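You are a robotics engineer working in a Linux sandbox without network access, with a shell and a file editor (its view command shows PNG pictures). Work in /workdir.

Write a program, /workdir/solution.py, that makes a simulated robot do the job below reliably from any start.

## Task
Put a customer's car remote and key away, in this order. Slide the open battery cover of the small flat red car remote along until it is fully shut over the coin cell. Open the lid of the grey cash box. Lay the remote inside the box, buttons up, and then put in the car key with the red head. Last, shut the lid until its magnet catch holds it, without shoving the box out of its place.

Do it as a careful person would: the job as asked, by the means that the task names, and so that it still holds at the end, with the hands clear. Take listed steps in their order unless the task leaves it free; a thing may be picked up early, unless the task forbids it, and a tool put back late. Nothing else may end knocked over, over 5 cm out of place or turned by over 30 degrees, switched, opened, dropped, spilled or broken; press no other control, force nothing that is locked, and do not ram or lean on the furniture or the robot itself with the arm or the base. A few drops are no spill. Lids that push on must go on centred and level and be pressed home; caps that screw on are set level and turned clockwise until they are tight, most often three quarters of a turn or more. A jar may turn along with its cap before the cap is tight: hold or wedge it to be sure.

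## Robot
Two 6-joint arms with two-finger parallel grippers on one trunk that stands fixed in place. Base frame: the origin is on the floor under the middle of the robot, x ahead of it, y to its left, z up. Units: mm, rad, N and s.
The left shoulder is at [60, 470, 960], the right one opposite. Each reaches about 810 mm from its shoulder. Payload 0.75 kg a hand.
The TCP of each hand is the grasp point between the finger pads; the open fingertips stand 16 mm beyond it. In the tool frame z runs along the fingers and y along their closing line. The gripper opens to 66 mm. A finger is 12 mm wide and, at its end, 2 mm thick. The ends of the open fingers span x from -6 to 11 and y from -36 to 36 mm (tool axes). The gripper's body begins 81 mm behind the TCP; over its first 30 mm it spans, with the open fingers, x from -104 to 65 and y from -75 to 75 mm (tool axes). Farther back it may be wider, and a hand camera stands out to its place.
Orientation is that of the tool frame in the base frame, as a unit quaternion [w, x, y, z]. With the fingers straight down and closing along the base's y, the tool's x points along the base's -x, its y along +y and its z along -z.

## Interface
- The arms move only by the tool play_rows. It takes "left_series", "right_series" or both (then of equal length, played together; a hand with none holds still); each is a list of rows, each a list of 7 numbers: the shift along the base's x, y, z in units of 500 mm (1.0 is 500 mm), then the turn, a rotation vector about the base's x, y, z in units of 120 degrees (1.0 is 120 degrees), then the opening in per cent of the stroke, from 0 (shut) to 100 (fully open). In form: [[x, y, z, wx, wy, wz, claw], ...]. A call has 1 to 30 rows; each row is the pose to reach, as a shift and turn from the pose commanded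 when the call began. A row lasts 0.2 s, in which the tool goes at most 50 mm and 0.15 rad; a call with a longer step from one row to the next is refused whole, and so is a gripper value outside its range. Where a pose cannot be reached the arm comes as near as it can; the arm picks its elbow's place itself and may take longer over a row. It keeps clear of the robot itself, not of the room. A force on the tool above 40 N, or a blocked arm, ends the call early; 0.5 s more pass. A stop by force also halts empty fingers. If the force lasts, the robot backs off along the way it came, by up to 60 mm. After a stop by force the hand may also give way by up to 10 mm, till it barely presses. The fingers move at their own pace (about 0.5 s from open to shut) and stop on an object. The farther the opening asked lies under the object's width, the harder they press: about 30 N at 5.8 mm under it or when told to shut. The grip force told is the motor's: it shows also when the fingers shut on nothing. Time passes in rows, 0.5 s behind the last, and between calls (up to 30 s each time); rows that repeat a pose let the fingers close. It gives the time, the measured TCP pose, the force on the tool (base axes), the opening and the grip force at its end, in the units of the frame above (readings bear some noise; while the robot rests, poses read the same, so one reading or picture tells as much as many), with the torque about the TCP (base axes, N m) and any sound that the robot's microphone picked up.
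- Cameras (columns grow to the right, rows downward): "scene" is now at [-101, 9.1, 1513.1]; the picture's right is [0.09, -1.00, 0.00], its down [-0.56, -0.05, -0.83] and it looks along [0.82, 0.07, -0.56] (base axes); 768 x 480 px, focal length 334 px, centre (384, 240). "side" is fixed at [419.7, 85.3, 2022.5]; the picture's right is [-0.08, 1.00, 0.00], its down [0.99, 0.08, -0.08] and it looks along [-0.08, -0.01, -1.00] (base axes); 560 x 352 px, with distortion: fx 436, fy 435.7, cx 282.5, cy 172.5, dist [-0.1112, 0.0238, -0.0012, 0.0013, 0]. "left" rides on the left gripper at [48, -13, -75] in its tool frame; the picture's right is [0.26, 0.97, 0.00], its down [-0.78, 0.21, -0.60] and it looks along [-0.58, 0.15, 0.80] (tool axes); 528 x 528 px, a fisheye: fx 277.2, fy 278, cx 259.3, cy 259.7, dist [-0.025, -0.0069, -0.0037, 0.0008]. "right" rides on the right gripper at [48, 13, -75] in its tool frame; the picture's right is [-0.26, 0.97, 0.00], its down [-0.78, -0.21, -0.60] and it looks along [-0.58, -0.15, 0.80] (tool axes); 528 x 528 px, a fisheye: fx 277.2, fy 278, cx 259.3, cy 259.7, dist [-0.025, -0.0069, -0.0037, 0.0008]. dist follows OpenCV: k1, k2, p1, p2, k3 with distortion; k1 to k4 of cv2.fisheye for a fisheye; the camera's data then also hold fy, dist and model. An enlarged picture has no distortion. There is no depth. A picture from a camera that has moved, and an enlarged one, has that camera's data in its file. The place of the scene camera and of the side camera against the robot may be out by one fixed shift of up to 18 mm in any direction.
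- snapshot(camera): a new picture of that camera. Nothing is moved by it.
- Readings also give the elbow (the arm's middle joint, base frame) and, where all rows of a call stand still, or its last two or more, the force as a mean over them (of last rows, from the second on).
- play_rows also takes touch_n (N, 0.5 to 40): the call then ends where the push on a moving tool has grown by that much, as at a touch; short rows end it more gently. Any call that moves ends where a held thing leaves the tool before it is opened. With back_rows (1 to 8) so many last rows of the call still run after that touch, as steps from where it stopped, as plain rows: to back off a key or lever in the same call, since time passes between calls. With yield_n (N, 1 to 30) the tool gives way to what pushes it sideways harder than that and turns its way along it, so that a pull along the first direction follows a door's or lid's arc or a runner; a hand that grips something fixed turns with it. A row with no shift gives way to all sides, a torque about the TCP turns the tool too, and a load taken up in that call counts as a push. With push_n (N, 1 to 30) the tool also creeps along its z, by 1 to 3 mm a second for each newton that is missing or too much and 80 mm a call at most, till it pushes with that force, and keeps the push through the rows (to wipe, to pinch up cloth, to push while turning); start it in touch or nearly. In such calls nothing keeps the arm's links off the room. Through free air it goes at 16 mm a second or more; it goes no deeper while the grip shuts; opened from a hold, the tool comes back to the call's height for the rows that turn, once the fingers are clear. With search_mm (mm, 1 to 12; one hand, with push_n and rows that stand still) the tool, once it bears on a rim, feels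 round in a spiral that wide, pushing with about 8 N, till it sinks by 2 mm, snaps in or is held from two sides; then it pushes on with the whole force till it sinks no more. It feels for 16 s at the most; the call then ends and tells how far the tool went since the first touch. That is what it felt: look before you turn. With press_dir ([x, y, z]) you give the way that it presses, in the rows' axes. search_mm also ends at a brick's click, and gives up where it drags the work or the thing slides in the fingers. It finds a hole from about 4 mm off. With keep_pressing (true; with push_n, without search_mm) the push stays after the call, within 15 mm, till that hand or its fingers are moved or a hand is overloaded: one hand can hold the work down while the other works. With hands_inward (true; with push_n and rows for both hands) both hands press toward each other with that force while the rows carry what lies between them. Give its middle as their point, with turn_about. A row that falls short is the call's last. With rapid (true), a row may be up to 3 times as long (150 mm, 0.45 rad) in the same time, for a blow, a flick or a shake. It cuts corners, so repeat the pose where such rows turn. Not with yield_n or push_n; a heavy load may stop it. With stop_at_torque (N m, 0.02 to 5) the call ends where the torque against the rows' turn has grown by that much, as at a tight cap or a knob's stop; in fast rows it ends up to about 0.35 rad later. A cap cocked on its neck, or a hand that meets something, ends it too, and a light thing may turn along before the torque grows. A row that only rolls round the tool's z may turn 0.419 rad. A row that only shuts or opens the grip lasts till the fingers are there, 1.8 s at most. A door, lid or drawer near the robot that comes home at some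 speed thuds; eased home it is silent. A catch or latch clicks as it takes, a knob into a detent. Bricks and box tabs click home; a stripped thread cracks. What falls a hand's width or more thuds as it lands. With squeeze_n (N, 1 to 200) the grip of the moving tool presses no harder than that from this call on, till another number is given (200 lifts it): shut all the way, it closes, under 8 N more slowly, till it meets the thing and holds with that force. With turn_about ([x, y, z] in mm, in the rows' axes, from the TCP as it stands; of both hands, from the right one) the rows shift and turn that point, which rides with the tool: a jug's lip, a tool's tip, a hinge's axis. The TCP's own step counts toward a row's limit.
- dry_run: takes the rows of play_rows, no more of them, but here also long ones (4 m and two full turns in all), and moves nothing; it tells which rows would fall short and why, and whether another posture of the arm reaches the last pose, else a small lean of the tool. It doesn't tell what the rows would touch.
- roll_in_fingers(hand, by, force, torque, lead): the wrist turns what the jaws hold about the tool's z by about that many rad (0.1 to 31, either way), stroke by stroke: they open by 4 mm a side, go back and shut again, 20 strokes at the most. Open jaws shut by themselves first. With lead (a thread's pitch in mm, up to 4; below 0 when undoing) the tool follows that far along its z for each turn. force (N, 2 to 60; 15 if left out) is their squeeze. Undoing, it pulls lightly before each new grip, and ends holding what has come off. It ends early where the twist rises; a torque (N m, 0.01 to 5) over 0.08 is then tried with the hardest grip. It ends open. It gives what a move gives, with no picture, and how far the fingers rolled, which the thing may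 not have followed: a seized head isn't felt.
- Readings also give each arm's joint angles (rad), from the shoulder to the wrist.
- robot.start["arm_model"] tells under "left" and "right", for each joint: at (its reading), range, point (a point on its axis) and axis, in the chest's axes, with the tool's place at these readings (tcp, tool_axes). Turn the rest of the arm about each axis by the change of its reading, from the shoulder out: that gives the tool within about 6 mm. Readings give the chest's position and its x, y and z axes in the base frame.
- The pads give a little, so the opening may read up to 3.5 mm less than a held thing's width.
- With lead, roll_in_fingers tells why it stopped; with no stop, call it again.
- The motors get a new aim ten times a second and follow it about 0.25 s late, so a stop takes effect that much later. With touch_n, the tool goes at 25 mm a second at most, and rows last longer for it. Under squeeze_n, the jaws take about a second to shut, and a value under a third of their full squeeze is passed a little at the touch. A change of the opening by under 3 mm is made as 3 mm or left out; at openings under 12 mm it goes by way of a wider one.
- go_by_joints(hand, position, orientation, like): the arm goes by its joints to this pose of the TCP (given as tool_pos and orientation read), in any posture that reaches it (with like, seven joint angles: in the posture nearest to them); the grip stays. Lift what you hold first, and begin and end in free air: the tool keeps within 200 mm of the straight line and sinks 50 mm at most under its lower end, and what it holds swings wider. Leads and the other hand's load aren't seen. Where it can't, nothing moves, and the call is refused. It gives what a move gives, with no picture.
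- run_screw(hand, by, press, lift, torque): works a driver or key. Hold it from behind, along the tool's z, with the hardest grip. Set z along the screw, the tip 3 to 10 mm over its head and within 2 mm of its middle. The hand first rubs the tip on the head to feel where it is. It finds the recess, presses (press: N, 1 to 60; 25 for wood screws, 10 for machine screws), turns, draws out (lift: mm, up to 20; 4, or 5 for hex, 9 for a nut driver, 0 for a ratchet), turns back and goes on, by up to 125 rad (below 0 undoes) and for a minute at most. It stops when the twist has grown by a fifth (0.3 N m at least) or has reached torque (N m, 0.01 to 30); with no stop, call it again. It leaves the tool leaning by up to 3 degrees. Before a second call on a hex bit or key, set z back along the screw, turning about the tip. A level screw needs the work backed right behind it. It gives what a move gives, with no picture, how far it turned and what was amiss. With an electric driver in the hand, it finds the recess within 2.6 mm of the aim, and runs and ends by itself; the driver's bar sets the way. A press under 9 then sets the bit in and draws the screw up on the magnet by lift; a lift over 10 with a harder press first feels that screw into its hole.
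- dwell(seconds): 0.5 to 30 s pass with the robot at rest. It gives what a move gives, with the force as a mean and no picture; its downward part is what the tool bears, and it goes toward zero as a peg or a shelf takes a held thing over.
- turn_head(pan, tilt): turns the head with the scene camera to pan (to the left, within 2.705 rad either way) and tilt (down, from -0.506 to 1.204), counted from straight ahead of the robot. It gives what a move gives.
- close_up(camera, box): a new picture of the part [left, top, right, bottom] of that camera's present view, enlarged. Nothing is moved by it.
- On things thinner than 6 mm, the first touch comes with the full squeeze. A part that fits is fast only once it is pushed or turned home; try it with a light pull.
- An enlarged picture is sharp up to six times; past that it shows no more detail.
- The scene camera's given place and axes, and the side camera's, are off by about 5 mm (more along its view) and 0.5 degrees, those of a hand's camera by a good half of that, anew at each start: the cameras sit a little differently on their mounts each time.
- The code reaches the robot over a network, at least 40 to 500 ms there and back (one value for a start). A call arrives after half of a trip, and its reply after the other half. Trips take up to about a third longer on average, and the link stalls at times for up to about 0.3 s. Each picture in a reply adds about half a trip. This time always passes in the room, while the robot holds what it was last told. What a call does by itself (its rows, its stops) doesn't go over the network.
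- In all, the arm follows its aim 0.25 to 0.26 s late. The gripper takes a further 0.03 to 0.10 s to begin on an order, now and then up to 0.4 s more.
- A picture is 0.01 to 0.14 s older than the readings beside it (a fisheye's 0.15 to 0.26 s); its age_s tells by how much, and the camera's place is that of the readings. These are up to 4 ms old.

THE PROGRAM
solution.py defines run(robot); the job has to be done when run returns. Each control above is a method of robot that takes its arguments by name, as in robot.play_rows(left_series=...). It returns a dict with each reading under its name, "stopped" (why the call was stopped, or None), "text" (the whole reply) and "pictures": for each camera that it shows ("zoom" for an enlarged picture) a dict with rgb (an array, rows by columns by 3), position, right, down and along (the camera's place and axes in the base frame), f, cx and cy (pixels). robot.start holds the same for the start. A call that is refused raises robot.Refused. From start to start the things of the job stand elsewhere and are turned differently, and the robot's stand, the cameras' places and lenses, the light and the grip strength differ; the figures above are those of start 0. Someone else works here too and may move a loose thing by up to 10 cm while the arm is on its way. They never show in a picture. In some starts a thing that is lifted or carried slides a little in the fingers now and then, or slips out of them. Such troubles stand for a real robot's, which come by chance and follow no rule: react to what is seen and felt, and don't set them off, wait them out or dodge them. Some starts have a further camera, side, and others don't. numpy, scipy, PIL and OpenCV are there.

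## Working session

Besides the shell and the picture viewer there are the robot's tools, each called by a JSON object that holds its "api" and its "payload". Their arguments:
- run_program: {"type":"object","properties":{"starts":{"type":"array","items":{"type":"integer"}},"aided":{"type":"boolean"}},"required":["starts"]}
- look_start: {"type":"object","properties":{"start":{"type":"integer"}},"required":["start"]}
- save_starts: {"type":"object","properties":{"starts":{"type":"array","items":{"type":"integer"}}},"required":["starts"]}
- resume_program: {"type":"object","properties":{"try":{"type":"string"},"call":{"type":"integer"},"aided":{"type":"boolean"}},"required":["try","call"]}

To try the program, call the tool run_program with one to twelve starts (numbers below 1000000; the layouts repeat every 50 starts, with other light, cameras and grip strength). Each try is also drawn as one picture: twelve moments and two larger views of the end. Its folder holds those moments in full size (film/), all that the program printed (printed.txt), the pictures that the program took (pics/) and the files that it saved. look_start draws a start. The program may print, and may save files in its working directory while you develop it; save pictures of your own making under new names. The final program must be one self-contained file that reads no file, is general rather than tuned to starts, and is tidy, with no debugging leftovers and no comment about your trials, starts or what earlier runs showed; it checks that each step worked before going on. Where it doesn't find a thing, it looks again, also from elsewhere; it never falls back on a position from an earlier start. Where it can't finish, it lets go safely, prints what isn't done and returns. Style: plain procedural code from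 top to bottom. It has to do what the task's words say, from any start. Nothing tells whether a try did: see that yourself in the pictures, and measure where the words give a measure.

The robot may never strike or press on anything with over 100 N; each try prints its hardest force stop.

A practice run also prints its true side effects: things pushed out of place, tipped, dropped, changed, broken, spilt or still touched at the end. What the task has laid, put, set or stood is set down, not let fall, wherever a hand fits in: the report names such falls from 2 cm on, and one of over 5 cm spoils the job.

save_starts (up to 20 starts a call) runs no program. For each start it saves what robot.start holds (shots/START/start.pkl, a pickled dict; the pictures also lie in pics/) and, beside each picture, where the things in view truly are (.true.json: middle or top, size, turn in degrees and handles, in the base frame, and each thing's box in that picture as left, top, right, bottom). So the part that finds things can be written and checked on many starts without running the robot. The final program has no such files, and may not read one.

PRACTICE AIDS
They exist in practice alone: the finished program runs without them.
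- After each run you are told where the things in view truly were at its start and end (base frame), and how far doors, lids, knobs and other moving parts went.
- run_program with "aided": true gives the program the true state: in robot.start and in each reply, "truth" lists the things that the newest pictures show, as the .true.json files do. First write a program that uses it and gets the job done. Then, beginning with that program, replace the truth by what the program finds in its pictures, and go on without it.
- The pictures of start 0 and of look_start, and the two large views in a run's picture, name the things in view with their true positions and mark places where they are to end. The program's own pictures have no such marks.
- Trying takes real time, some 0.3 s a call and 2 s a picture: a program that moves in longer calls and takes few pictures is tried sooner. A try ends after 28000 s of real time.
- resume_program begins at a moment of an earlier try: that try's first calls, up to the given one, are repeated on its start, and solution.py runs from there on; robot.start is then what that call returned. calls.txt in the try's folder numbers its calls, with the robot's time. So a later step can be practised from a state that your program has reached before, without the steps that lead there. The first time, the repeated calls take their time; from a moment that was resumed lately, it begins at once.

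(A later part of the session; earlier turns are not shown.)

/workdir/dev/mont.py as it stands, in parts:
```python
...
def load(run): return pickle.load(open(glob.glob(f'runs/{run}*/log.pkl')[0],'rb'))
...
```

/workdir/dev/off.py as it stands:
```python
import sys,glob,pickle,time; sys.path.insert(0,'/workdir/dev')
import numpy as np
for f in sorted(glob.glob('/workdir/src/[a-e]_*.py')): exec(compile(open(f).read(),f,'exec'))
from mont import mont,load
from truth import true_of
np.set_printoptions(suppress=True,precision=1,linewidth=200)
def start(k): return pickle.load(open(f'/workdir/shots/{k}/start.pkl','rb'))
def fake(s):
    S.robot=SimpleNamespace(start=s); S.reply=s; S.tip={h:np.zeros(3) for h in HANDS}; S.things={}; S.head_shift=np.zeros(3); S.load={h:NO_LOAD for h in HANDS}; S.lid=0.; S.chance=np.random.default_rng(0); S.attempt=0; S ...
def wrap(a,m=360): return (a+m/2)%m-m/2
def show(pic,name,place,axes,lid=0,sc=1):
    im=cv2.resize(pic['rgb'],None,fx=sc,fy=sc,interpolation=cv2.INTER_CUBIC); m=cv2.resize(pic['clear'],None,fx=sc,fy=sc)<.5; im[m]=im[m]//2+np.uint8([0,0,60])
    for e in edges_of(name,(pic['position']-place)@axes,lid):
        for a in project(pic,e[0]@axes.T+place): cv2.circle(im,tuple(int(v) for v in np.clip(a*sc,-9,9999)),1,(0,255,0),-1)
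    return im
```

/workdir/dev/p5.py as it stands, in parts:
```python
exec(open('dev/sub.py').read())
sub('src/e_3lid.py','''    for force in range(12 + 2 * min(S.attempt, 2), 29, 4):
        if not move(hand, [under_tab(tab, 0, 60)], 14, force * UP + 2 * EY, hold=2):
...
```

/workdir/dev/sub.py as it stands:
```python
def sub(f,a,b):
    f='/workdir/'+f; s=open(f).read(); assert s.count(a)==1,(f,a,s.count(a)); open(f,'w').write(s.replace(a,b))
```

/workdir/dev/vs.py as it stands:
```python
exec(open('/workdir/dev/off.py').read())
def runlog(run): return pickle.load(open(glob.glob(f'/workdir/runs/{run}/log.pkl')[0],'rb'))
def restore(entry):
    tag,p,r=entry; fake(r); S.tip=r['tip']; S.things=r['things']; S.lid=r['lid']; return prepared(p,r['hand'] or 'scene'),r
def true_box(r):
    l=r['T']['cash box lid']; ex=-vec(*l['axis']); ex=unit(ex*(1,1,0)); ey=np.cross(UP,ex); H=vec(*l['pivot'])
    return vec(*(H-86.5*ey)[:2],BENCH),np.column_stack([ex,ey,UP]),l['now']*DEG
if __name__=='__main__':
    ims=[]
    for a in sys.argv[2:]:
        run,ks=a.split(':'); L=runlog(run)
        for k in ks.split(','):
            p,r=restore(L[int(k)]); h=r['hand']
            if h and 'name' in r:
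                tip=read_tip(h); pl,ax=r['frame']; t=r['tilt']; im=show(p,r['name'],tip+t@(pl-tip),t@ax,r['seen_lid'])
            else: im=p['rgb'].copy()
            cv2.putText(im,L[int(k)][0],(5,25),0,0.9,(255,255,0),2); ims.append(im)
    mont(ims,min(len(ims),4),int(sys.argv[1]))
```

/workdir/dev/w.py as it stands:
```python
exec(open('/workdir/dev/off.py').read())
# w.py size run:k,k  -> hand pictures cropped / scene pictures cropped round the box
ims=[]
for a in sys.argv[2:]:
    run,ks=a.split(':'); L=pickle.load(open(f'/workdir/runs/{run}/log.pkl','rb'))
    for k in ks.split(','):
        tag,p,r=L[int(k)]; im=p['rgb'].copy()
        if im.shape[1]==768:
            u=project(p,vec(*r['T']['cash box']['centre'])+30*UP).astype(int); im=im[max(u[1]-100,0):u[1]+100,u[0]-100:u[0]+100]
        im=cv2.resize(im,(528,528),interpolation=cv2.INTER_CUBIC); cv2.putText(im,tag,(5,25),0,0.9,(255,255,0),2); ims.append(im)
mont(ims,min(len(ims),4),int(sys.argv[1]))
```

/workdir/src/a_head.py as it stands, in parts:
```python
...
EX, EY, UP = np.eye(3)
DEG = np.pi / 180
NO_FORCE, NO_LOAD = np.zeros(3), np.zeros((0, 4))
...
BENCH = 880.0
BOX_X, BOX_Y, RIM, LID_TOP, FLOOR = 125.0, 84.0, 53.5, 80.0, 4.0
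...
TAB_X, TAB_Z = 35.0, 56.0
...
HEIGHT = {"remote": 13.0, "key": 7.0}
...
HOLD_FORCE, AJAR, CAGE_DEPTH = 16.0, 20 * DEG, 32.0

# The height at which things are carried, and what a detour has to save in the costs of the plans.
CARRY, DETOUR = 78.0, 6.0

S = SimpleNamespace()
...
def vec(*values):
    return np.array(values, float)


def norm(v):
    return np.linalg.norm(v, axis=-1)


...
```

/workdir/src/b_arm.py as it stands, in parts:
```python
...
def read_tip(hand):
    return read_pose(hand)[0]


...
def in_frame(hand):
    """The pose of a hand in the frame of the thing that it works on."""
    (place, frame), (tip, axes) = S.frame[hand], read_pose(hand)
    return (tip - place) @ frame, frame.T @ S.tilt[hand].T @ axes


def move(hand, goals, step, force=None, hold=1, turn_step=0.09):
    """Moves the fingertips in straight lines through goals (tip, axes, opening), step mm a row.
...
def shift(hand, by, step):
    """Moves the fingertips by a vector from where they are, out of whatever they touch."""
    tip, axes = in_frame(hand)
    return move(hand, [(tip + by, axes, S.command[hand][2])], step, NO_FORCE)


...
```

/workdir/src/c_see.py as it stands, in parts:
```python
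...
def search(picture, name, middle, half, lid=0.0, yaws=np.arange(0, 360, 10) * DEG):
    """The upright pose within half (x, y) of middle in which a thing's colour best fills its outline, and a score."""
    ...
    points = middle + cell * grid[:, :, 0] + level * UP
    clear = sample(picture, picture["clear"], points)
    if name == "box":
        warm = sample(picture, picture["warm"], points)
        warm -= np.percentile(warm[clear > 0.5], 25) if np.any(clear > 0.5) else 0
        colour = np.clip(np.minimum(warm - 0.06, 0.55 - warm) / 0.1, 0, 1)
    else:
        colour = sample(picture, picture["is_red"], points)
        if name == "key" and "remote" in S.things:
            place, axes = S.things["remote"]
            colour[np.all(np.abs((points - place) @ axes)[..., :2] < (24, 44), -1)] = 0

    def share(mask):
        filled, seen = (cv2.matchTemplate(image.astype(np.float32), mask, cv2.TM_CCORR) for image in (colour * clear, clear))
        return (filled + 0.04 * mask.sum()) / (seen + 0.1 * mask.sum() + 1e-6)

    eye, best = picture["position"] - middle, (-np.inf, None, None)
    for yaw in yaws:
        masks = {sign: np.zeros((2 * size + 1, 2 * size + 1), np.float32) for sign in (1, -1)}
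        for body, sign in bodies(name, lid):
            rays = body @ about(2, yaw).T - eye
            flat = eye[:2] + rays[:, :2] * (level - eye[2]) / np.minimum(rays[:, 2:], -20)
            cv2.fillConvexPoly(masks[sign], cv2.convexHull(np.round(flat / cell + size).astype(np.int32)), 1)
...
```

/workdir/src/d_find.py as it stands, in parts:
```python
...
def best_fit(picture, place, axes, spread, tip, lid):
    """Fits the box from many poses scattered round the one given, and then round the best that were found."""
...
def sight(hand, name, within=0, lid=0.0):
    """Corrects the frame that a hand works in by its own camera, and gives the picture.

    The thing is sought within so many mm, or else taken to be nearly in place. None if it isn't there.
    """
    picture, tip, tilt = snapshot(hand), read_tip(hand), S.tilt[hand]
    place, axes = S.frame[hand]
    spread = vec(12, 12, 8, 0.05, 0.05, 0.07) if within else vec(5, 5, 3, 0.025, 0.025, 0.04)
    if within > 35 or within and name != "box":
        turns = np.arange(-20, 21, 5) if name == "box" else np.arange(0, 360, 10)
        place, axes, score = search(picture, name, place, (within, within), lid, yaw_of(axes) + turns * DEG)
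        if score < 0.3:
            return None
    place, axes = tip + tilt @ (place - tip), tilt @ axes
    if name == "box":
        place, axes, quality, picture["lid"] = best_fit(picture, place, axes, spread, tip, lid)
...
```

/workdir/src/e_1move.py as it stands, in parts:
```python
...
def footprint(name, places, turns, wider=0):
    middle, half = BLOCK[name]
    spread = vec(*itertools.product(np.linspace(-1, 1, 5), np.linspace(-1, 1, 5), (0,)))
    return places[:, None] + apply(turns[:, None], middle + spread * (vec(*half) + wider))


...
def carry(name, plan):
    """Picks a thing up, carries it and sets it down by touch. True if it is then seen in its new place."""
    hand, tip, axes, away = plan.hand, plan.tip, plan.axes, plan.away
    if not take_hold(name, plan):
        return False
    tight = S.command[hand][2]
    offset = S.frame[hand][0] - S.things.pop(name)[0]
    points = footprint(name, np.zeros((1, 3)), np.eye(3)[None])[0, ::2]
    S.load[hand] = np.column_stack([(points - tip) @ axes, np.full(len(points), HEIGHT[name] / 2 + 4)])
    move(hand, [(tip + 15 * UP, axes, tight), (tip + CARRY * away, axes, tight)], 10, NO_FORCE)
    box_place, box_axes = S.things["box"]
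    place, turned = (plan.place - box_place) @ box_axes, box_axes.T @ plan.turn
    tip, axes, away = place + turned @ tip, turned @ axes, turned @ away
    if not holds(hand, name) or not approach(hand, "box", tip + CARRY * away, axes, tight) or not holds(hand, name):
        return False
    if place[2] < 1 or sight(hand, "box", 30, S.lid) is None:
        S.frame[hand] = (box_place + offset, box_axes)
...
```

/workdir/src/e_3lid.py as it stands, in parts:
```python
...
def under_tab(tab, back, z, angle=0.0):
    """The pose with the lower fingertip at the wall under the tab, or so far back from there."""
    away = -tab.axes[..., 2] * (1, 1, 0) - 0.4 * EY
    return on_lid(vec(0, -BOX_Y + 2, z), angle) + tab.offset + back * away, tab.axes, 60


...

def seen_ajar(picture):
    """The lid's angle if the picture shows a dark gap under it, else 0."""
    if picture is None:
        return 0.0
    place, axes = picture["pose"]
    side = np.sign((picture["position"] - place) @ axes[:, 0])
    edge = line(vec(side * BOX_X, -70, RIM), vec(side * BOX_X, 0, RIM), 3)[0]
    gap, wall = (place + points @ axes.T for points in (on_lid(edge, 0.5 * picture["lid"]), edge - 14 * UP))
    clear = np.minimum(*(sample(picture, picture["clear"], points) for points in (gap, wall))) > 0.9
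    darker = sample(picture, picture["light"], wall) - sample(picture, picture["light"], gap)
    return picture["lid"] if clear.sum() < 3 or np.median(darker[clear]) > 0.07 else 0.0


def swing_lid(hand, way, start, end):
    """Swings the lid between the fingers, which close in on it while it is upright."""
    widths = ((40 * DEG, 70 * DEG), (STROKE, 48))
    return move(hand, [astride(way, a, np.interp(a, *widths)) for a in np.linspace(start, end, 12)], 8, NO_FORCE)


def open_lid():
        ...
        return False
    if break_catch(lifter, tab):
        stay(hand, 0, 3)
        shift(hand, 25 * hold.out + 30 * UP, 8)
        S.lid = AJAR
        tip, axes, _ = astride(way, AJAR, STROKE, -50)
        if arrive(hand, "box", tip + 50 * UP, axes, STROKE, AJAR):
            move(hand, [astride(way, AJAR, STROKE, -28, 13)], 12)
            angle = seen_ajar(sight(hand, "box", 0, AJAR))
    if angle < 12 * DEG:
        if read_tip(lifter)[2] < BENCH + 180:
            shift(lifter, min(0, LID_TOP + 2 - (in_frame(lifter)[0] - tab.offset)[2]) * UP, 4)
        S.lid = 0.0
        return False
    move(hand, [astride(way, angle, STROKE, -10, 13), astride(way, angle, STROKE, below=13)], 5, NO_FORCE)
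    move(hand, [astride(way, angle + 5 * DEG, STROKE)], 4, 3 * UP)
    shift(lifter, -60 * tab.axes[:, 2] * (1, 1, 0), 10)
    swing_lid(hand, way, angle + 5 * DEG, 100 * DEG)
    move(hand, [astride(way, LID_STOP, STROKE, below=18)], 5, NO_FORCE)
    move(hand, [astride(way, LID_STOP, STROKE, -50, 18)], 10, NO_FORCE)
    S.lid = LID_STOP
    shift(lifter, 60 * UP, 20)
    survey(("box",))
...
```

```bash
cd /workdir && ls runs/053_start68; sed -n '/hold_box/,/survey#28/p' runs/053_start68/log.txt | cut -c1-200 | head -40; python3 - <<'E'
import pickle,glob,numpy as np
for f in sorted(glob.glob('runs/0[345]*/log.pkl')):
    try: L=pickle.load(open(f,'rb'))
    except Exception: continue
    for a,b in zip(L,L[1:]):
        if not isinstance(a[2],dict) or 'T' not in a[2]: continue
        if 'scene' in a[0] and b[2].get('name'):
            for n in ('red car remote','car key','cash box'):
                try: d=np.array(b[2]['T'][n]['centre'])-a[2]['T'][n]['centre']
                except KeyError: continue
                if np.linalg.norm(d[:2])>8: print(f.split('/')[1],a[0],b[0],n,d)
E
```

```text
calls.txt
ckpt.pkl
film
film.png
log.pkl
log.txt
pics
printed.txt
solution.py
  152 hold_box r True 0 lid -0.0
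  160  travel l e [-2.2 -3.5 -5.5] q [-0.12, 1.03, 0.75, -1.36, 1.56, -2.93]
  160 sight#21 box ok q0.49 lid0 d [-8.   4.4 -8.3] tilt [1.4 2.8 0. ] tip [  41.  -111.2  132.1]
  164  move l at [ 35.6 -99.5  72.3] w60.1 g0 F[-1 -4  5] e [-0.2 -0.2 -1. ]
  164 sight#22 box ok q0.56 lid0 d [-10.9   2.   -7.9] tilt [1.7 2.8 0. ] tip [  38.4 -102.4   71.9]
  168  move l at [ 17.  -87.1  64.8] w60.1 g0 F[-1 -7 -6] e [-0.4 -2.6 -4.6]
  169  move l at [ 17.5 -81.4  95.7] w60.9 g3 F[  0   2 -16] e [  1.9   1.7 -21.7]
  171  move l at [ 18.2 -84.7  70.5] w60.1 g0 F[0 0 4] e [-1.1  1.3 -0.8]
  172  move l at [ 35.2 -96.1  72.4] w60.1 g0 F[ 7 27  2] e [-0.6  3.1 -0.9]
  172 sight#23 box ok q0.62 lid0 d [-15.2   5.   -7.3] tilt [1.6 3.3 0. ] tip [  29.2 -100.6   71.9]
  175  move l at [ 16.3 -85.8  61.7] w60.1 g0 F[ -9 -25  -6] e [-1.1 -1.2 -7.6]
  177  move l at [ 14.9 -80.6 100.1] w60.8 g3 F[ -2  -1 -13] e [ -0.7   2.5 -17.3]
  177 STOP stopped in row 10 (left hand): the force on the tool passed its limit at 40 N (the reading
  179  move l at [ 13.5 -72.8 113.2] w60.8 g2 F[-1  1  0] e [  1.6  -3.5 -29.6]
  179 break_catch l False 2 lid 0.1
  180  move l at [ 13.2 -75.  109.4] w60.8 g3 F[ 2  4 -2] e [-0.2 -2.1 -2. ]
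  180 == open-box False [471 127 103]
  182  stay l at [ 13.2 -75.8 108.9] w64.5 g3 F[ 1  2 -6]
  184  move l at [ 56.3 -91.5 115.4] w64.5 g3 F[ -1   3 -14] e [-2.7  0.6 -5.2]
  185  stay r at [-117.4  -24.4    7.4] w14.0 g0 F[  7 -10  -4]
  188  move r at [-118.2  -21.7  102.2] w14.0 g0 F[ 1  0 -8] e [ 3.9 -2.2 17.5]
  196  travel l e [-0.3 -2.1 17.7] q [0.0, -0.14, 1.39, 0.0, 1.89, 0.0]
  201  travel r e [ 0.8  8.  20.6] q [0.0, -0.14, 1.39, 0.0, 1.89, 0.0]
  201 survey#25 @102 {'b': [486, 171, 114], 'r': [351, -78, 62], 'k': [353, 467, -69]} lid 0 | lid -0.0 piv [405.0, 137.0, 935.0] cov 0.0 rem [347.0, -77.0, 886.0] key [365.0, 454.0, 883.0]
  219  travel l e [ 4.   2.1 17.6] q [-0.45, 0.38, 1.19, -0.35, 1.18, -2.38]
  219 sight#26 box ok q0.99 lid0 d [-0.7  0.7 -4.7] tilt [1.6 1.6 0. ] tip [ 14.   -4.9 200.8]
  222  move l at [ -0.3   1.5 127.8] w31.4 g0 F[-2 -2  7] e [-3.   1.5  9.3]
  222 sight#27 box ok q1.00 lid0 d [-1.1  0.1 -4.3] tilt [1.5 1.6 0. ] tip [  0.1   0.9 127.5]
  225  move l at [-2.5  1.3 95.5] w31.4 g0 F[-2 -3  8] e [1.9 1.3 2. ]
  227  move l at [-3.5 -1.  85. ] w30.9 g0 F[-3 -3 18] e [ 0.8 -1.   5.5]
  229  stay l at [-3.2 -0.8 85.1] w31.4 g0 F[-3 -1  1]
  231  stay l at [-1.5 -1.7 85.2] w7.8 g33 F[-2  1  0]
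  235  move l at [-35.6  44.9  85.9] w7.8 g33 F[19 12 -7] e [-1.9  2.3  0.7]
  236  move l at [-31.   33.7  85.7] w7.8 g33 F[-14  -7   0] e [ 1.3 -7.2  0.5]
  238  move l at [-36.4  46.4  86.3] w7.8 g33 F[-20 -15   0] e [-2.1 -0.7  1.1]
  240  stay l at [-35.7  46.7  86.3] w7.7 g33 F[ 8  9 -1]
  242  stay l at [-34.9  44.8  87.1] w21.7 g0 F[ 7  5 -4]
  244  move l at [-32.3  38.3 165.3] w21.7 g0 F[  1   2 -10] e [-2.3 -5.3 -0.4]
  249  travel l e [2.6 1.8 3.9] q [0.0, -0.14, 1.39, 0.0, 1.89, 0.0]
  249 survey#28 @120 {'b': [459, 120, 103]} lid 0 | lid -0.0 piv [373.0, 102.0, 935.0] cov 0.0 rem [347.0, -77.0, 886.0] key [365.0, 454.0, 883.0]
046_start12 27_scene 28_box cash box [ 55. -46.  -3.]
052_start59 38_scene 39_box cash box [-20. -62.  -1.]
```

```bash
cd /workdir && sed -n '/survey#37/,$p' runs/052_start59/log.txt | cut -c1-200 | head -20; grep -n -A4 "survey#27" runs/046_start12/log.txt | cut -c1-200; python3 - <<'E'
import pickle,glob,numpy as np,re
for f in sorted(glob.glob('runs/05[23]*/log.pkl')):
    L=pickle.load(open(f,'rb')); k=int(re.search(r'start(\d+)',f)[1])
    out=[]
    for n in ('red car remote','car key'):
        last=None
        for t,p,r in L:
            c=r['T'].get(n,{}).get('centre')
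            if c is None: continue
            if last is not None and np.linalg.norm((np.array(c)-last)[:2])>12: out.append(f"{n[-3:]}:{t}:{np.linalg.norm((np.array(c)-last)[:2]):.0f}")
            last=np.array(c)
    print(k,' '.join(out))
E
```

```text
  311 survey#37 @141 {'b': [481, -107, -107]} lid 0 | lid -0.0 piv [568.0, -124.0, 934.0] cov 0.0 rem [476.0, -140.0, 890.0] key [518.0, -71.0, 887.0]
  311 == shut-box True [506 -38 -106]
  311 survey#38 @143 {'b': [482, -107, -107]} lid 0 | lid -0.0 piv [568.0, -124.0, 934.0] cov 0.0 rem [476.0, -140.0, 890.0] key [518.0, -71.0, 887.0]
  318  travel r e [-2.   3.9 -5. ] q [0.48, 0.39, 1.3, 0.67, 0.96, 2.09]
  318 sight#39 box ok q0.93 lid0 d [ 6.4  6.5 -8. ] tilt [-2.5  0.3  0. ] tip [ 28.2  -7.7 182.6]
  321  move r at [  7.5  -0.7 117.4] w31.0 g0 F[-2  3  7] e [ 1.1 -0.7 -2.1]
  321 sight#40 box ok q0.86 lid0 d [ 6.8  6.7 -7.3] tilt [-2.4  0.5  0. ] tip [  7.8  -1.2 116.7]
  325  move r at [-3.5  0.6 93. ] w31.0 g0 F[11 -9  0] e [ 0.1  0.6 -1.5]
  327  move r at [-4.   2.1 87.1] w31.0 g0 F[-4  6 14] e [-0.5  2.1  6.6]
  328  stay r at [-4.3  2.  86.9] w31.0 g0 F[ 2 -2 -2]
  330  stay r at [-4.8  1.  87. ] w7.7 g25 F[ 0 -1  0]
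  337 STOP stopped in row 11 (right hand): the force on the tool passed its limit at 40 N (the readin
  340  move r at [-126.3   -5.9   85.5] w7.7 g24 F[-21  17   7] e [12.3 -1.8 -1.5]
  340 STOP stopped in row 4 (right hand): the force on the tool passed its limit at 40 N (the reading
  342  move r at [-131.9   -4.3   85.6] w7.7 g25 F[-19  14   6] e [15.5 -1.5 -1.4]
  342 STOP stopped in row 3 (right hand): the force on the tool passed its limit at 40 N (the reading
  343  move r at [-137.6   -4.1   85.7] w7.7 g25 F[-23  19   8] e [14.5 -1.6 -1.3]
  345  stay r at [-138.2   -4.1   85.5] w7.7 g25 F[-27  21   4]
  347  stay r at [-139.3   -2.2   85. ] w21.8 g0 F[-29  23   3]
  349  move r at [-127.6   -1.8  129.6] w21.8 g0 F[-13  11   2] e [  4.3  -1.6 -31.8]
93:  184 survey#27 @107 {'b': [543, 4, -47], 'r': [449, -129, 121], 'k': [355, 178, -3]} lid 0 | lid -0.0 piv [609.0, 59.0, 935.0] cov 0.0 rem [445.0, -131.0, 886.0] key [381.0, 175.0, 883.0]
94-  184 plan 2.6 left hold [-129.3  -35.6   -2.5] [ 4.8  1.5 -8.6] tab -25.0 [ 3.3  9.2 -2.1] way [ -1.  -1. 140.] [-30.   5.   0.   0.]
95-  198  travel l e [-3.5 -3.1  6.2] q [-0.89, 0.47, 1.22, 0.23, 0.96, 2.81]
96-  198 sight#28 box ok q0.88 lid0 d [-0.7 -5.9  3.8] tilt [0.9 0.1 0. ] tip [-131.9  -40.2  134.9]
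97-  201  move l at [-145.   -36.8   92.7] w0.0 g26 F[19 -2  1] e [-3.7 -1.2  0.3]
52 ote:16_remote:44 ote:41_box:224 ote:55_scene:30 key:46_box:219 key:47_key:19 key:55_scene:31
53 ote:27_box:156 ote:28_remote:14 ote:41_scene:12 key:32_box:182 key:41_scene:12
58 ote:27_box:169 ote:28_remote:32 key:32_box:228 key:33_key:16
59 ote:27_box:188 ote:28_remote:29 ote:37_scene:134 ote:41_scene:133 key:32_box:187 key:33_key:12 key:37_scene:137 key:41_scene:139
61 ote:27_box:190 ote:28_remote:23 ote:41_scene:21 key:32_box:246 key:41_scene:21
62 ote:28_box:169 ote:29_remote:21 ote:38_scene:13 key:33_box:146 key:34_key:12 key:42_scene:12
64 ote:31_box:347 ote:32_remote:14 key:16_key:76 key:36_box:230
65 ote:16_remote:46 ote:41_box:238 ote:42_remote:13 key:46_box:205 key:47_key:18
50 ote:16_remote:55 ote:36_box:257 ote:37_remote:17 key:20_key:53
54 ote:27_box:195 ote:28_remote:16 ote:41_scene:19 ote:45_scene:23 key:36_box:240 key:37_key:23 key:41_scene:20 key:45_scene:20
55 ote:16_remote:79 ote:20_remote:360 ote:38_box:216 ote:39_remote:41 ote:43_box:26 ote:44_remote:16 ote:57_scene:94 key:48_box:253 key:49_key:17 key:53_scene:13 key:57_scene:50
56 ote:32_box:192 ote:33_remote:16 key:16_scene:59 key:37_box:176
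57 ote:69_box:210 ote:70_remote:19 ote:83_scene:20 ote:91_scene:74 ote:95_scene:14 key:74_box:190 key:83_scene:21 key:91_scene:77 key:95_scene:14
63 ote:16_remote:15 ote:20_scene:26 ote:23_remote:367 ote:41_box:216 ote:42_remote:17 ote:55_scene:33 key:46_box:284
68 ote:16_remote:89 ote:42_box:207 ote:43_remote:19 ote:52_scene:58 ote:56_scene:76 key:47_box:313 key:52_scene:57 key:56_scene:75
69 ote:16_scene:81 ote:22_scene:80 ote:54_box:186 ote:55_remote:21 ote:64_scene:96 ote:68_scene:131 key:59_box:251 key:64_scene:105 key:68_scene:139
70 ote:11_remote:27 ote:27_box:222 ote:28_remote:12 ote:41_scene:23 key:32_box:342 key:33_key:18 key:41_scene:23
71 ote:11_remote:25 ote:14_remote:17 ote:22_remote:32 ote:37_box:201 ote:38_remote:13 ote:51_scene:29 key:42_box:157 key:43_key:18 key:51_scene:29
73 ote:31_box:208 ote:32_remote:36 ote:49_scene:27 ote:53_scene:68 key:36_key:232 key:40_key:528 key:44_box:184 key:45_key:16 key:49_scene:23 key:53_scene:80
76 ote:47_box:144 ote:48_remote:22 ote:57_scene:18 ote:61_scene:30 key:52_box:237 key:53_key:16 key:57_scene:18 key:61_scene:32
```

```bash
cd /workdir && OMP_NUM_THREADS=1 python3 dev/w.py 400 052_start59:37,38,39,40
```

```text
(no output)
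```

View /workdir/v/m.png

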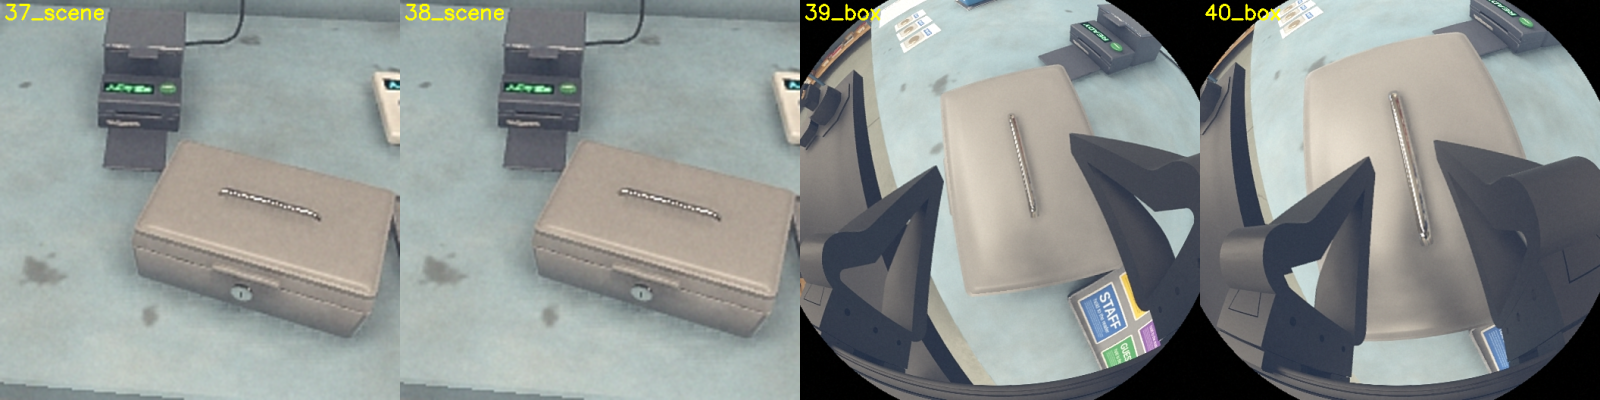

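```bash
cd /workdir && cat > dev/t28.py <<'E'
exec(open('/workdir/dev/vs.py').read().split("if __name__")[0])
from multiprocessing import Pool
def job(f):
    L=pickle.load(open(f,'rb')); out=[]
    for k,e in enumerate(L):
        if not e[0].endswith('_ajar') or L[k-1][2].get('name')!='box': continue
        p,r=restore(L[k-1]); h=r['hand']; tip=read_tip(h); pl,ax=r['frame']; t=r['tilt']
        pl,ax=tip+t@(pl-tip),t@ax; sp=vec(5,5,3,.025,.025,.04)
        a=best_fit(p,pl,ax,sp,tip,r['seen_lid']); b=best_fit(p,pl,ax,sp,tip,0.)
        out.append(f"{f.split('/')[-2]}:{k-1} true {e[2]['T']['cash box lid']['now']:.0f} ajar q{a[2]:.2f} {a[3]/DEG:.0f} shut q{b[2]:.2f}")
    return out
for o in Pool(2).map(job,sorted(glob.glob('/workdir/runs/05[23]*/log.pkl')),1): print(*o,sep='\n')
E
OMP_NUM_THREADS=1 python3 dev/t28.py; cat dev/t11.py
```

```text
052_start52:25 true -0 ajar q0.72 1 shut q0.89
052_start52:35 true 17 ajar q0.67 15 shut q0.49
052_start53:21 true 16 ajar q0.81 16 shut q0.55
052_start58:21 true 17 ajar q0.65 18 shut q0.47
052_start59:21 true 18 ajar q0.79 17 shut q0.42
052_start61:21 true 17 ajar q0.52 18 shut q0.43
052_start62:22 true 18 ajar q0.65 17 shut q0.49
052_start64:25 true 17 ajar q0.75 18 shut q0.55
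052_start65:25 true -0 ajar q0.63 -0 shut q0.87
052_start65:35 true 14 ajar q0.85 14 shut q0.51
053_start50:30 true 23 ajar q0.78 23 shut q0.44
053_start54:21 true 21 ajar q0.73 20 shut q0.51
053_start55:32 true 18 ajar q0.79 18 shut q0.41
053_start56:26 true 21 ajar q0.74 20 shut q0.49
053_start57:22 true 23 ajar q0.78 22 shut q0.43
053_start57:32 true -0 ajar q0.46 14 shut q0.80
053_start57:42 true 24 ajar q0.79 24 shut q0.44
053_start57:60 true 22 ajar q0.63 21 shut q0.50
053_start63:35 true 17 ajar q0.86 17 shut q0.45
053_start68:36 true 18 ajar q0.77 17 shut q0.39
053_start69:30 true -0 ajar q0.37 14 shut q0.74
053_start69:48 true 21 ajar q0.62 21 shut q0.35
053_start70:21 true 22 ajar q0.80 22 shut q0.37
053_start71:31 true 22 ajar q0.64 22 shut q0.44
053_start73:25 true 19 ajar q0.71 19 shut q0.35
053_start76:21 true 23 ajar q0.83 23 shut q0.49
053_start76:31 true 22 ajar q0.83 22 shut q0.47
053_start76:41 true 23 ajar q0.71 22 shut q0.51
exec(open('/workdir/dev/off.py').read())
def layout(i):
    s=start(i); fake(s)
    t,T=true_of(i); S.tip={h:vec(3,0,17) for h in HANDS}; S.attempt=0; S.chance=np.random.default_rng(0); S.lid=0.; S.things={}
    S.box_place=None; S.view=prepared(s['pictures']['scene'],'scene'); S.front=bench_front(S.view)
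    for n in t:
        c=vec(*t[n][:2],BENCH); A=about(2,t[n][2]*DEG); S.things[n]=(c-(n=='key')*20.5*A[:,0],A)
    return t
def lidtxt():
    c,h,hold,tab,way=plan_opening(); z=tab.axes[:,2]; hz=hold.axes[:,2]
    return c,f" | hold {h[0]} {hold.point[0]:4.0f} {hold.point[1]:3.0f} l{np.degrees(np.arcsin(hz@np.cross(UP,hold.out))):3.0f} {hold.cost:3.0f} tab {tab.x:3.0f} y{np.degrees(np.arctan2(-z[0],z[1])):3.0f} p{-np.degrees(np.arcsin(z[2])):2.0f} {tab.cost:3.0f} sw {way[0]:2.0f} {c-hold.cost-tab.cost:3.0f}"
def settle(n,onward):
    o=''
    for _ in range(4):
        d=plan_detour(n,onward)
        if not d: break
        a,p=d; o+=f" {a.__name__}{p.hand[0].upper()}({p.place[0]:.0f},{p.place[1]:.0f}{',lid' if p.place[2]>900 else ''})"; S.things[n]=(p.place,p.turn)
    return o
def one(i):
    t=layout(i); t0=time.time(); S.box_home=S.things['box']
    f=lambda *poses: way_costs("remote", pinches(), *poses, 0.0).min((0, 2))
    o=f"{i:2d}"+settle('remote',f)+f" cov {f(*present_pose('remote'))[0]:.0f} |"
    for _ in range(2):
        for n in ('remote','key'): x=settle(n,stowing_cost(n)); o+=(' '+n[0]+x)*bool(x)
        pl=better_box_pose()
        if pl is None: break
        o+=f" box{(pl[0]-S.box_home[0])[:2].round()}{yaw_of(S.box_home[1].T@pl[1])/DEG:.0f}"; S.things['box']=pl
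    c,x=lidtxt()
    if c>6: o+=x
    S.lid=LID_STOP
    for n in ('remote','key'):
        o+=' |'+settle(n,stowing_cost(n)); places,turns,cost=poses_in_box(n)
        d=cheapest(grips(n), cost + way_costs(n, grips(n), *present_pose(n), LID_STOP), places, turns); o+=f" {d.hand[0]} {d.cost:.0f}"
        S.things[n]=(d.place,d.turn)
    return o+f" {time.time()-t0:.0f}s"
if __name__=='__main__':
    from multiprocessing import Pool
    for o in Pool(2).map(one,[int(a) for a in sys.argv[1:]] or range(50)): print(o)
```

```bash
cd /workdir && export OMP_NUM_THREADS=1 && (time python3 dev/t11.py > /tmp/p78.txt) 2>&1 | grep real; sed -i 's/CARRY, DETOUR = 78.0, 6.0/CARRY, DETOUR = 95.0, 6.0/' src/a_head.py; python3 dev/t11.py > /tmp/p95.txt; paste -d'\n' /tmp/p78.txt /tmp/p95.txt | sed 's/ [0-9]*s$//' | python3 -c "
import sys
L=sys.stdin.read().strip().split('\n')
for a,b in zip(L[::2],L[1::2]):
    if a!=b: print(a[:200]); print('  ',b[3:200])
" | head -70
```

```text
real	4m9.835s
0 cov 0 | r carryR(402,-120) k carryL(559,315) | l 3 | l 2
   cov 0 | r carryR(402,-120) k carryL(532,307) | l 3 | l 2
 1 cov 0 | | r 1 | l 2
   cov 0 | | r 1 | l 3
 2 cov 0 | r carryR(325,-240) | r 1 | l 1
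   cov 0 | r carryR(325,-240) | r 1 | l 2
 5 cov 0 | r carryR(368,-160) carryL(368,240) box[0. 0.]24 | l 1 | l 1
   cov 0 | r carryR(368,-120) carryL(368,240) box[0. 0.]24 | l 1 | l 1
 6 cov 1 | k dragL(355,168) | r 6 | l 0
   cov 1 | k dragL(376,156) | r 7 | l 1
 7 cov 0 | | r 1 | l 3
   cov 0 | | r 2 | l 3
 8 cov 0 | | r 5 | l 5
   cov 0 | | r 6 | l 5
10 cov 0 | | hold l  129 -40 l-26   1 tab  25 y-70 p20   6 sw  1   0 | r 1 | l 4
   cov 0 | | hold l  129 -40 l-26   1 tab  25 y-70 p20   6 sw  1   0 | r 1 | l 6
11 cov 0 | | r 1 | l 13
   cov 0 | | r 1 | carryL(374,280) l 5
12 cov 0 | | r 7 | l 0
   cov 0 | | r 8 | l 1
15 cov 0 | | r 9 | l 3
   cov 0 | r carryR(438,-200) | r 4 | l 3
18 cov 0 | r carryR(350,-80) | hold r -129 -41 l 34   2 tab  25 y 70 p12   6 sw -1   3 | l 1 | l 0
   cov 0 | r carryR(350,-80) | hold r -129 -41 l 34   2 tab  25 y 70 p12   6 sw -1   3 | l 2 | l 1
21 cov 2 | k dragL(367,176) | r 7 | l 0
   cov 2 | k dragL(368,144) | r 8 | l 1
24 cov 0 | k carryL(335,40) | r 1 | r 1
   cov 0 | k carryL(360,40) | r 1 | r 1
27 cov 0 | k dragL(522,287) box[-30.   0.]-24 k carryL(393,52,lid) carryR(381,-240) | hold l  129 -41 l-34   2 tab  25 y-60 p20   4 sw  1   1 | r 4 | r 4
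   cov 0 | k dragL(522,287) box[-30.   0.]-24 k carryL(393,52,lid) carryR(406,-240) | hold l  129 -41 l-34   2 tab  25 y-60 p20   4 sw  1   1 | r 4 | r 5
31 cov 0 | r dragR(382,-151) box[-30.   0.]24 r carryR(356,-160) | hold r -129 -41 l 34   2 tab -25 y 60 p20   4 sw -1   0 | l 5 | l 0
   cov 0 | r dragR(382,-151) box[-30.   0.]24 r carryR(356,-160) | hold r -129 -41 l 34   2 tab -25 y 60 p20   4 sw -1   0 | l 6 | l 0
33 cov 0 | | r 2 | l 1
   cov 0 | | r 3 | l 1
34 cov 0 | | r 2 | l 5
   cov 0 | | r 2 | l 107
36 cov 0 | | r 1 | l 0
   cov 0 | | r 1 | l 1
37 cov 0 | | r 1 | l 1
   cov 0 | | r 2 | l 1
39 cov 0 | | r 5 | l 2
   cov 0 | | r 6 | l 2
43 cov 0 | | r 1 | l 8
   cov 0 | | r 2 | dragL(469,280) l 2
44 cov 0 | | r 1 | l 8
   cov 1 | | r 1 | l 8
45 cov 0 | | r 6 | l 0
   cov 0 | | r 7 | l 1
46 cov 0 | r carryR(323,-280) | r 1 | l 6
   cov 0 | r dragR(387,-321) | r 1 | l 4
```

```bash
cd /workdir && cat > /tmp/ed.py <<'E'
exec(open('dev/sub.py').read())
sub('src/a_head.py','CARRY, DETOUR = 95.0, 6.0','CARRY, DETOUR = 78.0, 6.0')
sub('src/e_1move.py','''    points = footprint(name, np.zeros((1, 3)), np.eye(3)[None])[0, ::2]
''','''    points = footprint(name, np.zeros((1, 3)), np.eye(3)[None])[0, ::2] - SAG * UP
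''')
sub('src/a_head.py','''# The height at which things are carried, and what a detour has to save in the costs of the plans.
CARRY, DETOUR = 78.0, 6.0
''','''# The height to which things are lifted, how much lower than read they may hang on their way,
# and what a detour has to save in the costs of the plans.
CARRY, SAG, DETOUR = 78.0, 22.0, 6.0

# How far a thing may be shifted (mm) and turned (rad) against a hand's readings: at first, and once it has been sighted.
UNSIGHTED, SIGHTED = np.array([12, 12, 8, 0.05, 0.05, 0.07]), np.array([5, 5, 3, 0.025, 0.025, 0.04])
''')
sub('src/d_find.py','spread = vec(12, 12, 8, 0.05, 0.05, 0.07) if within else vec(5, 5, 3, 0.025, 0.025, 0.04)','spread = UNSIGHTED if within else SIGHTED')
s=open('src/e_3lid.py').read(); a=s.index('def seen_ajar'); b=s.index('def swing_lid')
open('src/e_3lid.py','w').write(s[:a]+'''def seen_ajar(hand):
    """The lid's angle if a box that is ajar fits the hand's picture better than a shut one, else 0."""
    picture = sight(hand, "box", 0, AJAR)
    if picture is None or best_fit(picture, *picture["pose"], SIGHTED, read_tip(hand), 0.0)[2] > picture["quality"]:
        return 0.0
    return picture["lid"]


'''+s[b:])
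sub('src/e_3lid.py','''            angle = seen_ajar(sight(hand, "box", 0, AJAR))
    if angle < 12 * DEG:
        if read_tip(lifter)[2] < BENCH + 180:
            shift(lifter, min(0, LID_TOP + 2 - (in_frame(lifter)[0] - tab.offset)[2]) * UP, 4)
        S.lid = 0.0
        return False
''','''            angle = seen_ajar(hand)
        if angle < 12 * DEG:
            move(lifter, [under_tab(tab, 0, TAB_Z, AJAR / 2), under_tab(tab, 25, TAB_Z, AJAR / 2)], 5, NO_FORCE)
    if angle < 12 * DEG:
        S.lid = 0.0
        return False
''')
sub('src/c_see.py','''        if name == "key" and "remote" in S.things:
            place, axes = S.things["remote"]
            colour[np.all(np.abs((points - place) @ axes)[..., :2] < (24, 44), -1)] = 0
''','''        if name == "key" and "remote" in S.things:
            place, axes = S.things["remote"]
            rays = points - picture["position"]
            for z in (0, HEIGHT["remote"]):
                hits = points + rays * (place[2] + z - points[..., 2:]) / rays[..., 2:]
                clear[np.all(np.abs((hits - place) @ axes)[..., :2] < (30, 50), -1)] = 0
''')
E
python3 /tmp/ed.py
```

```text
(no output)
```

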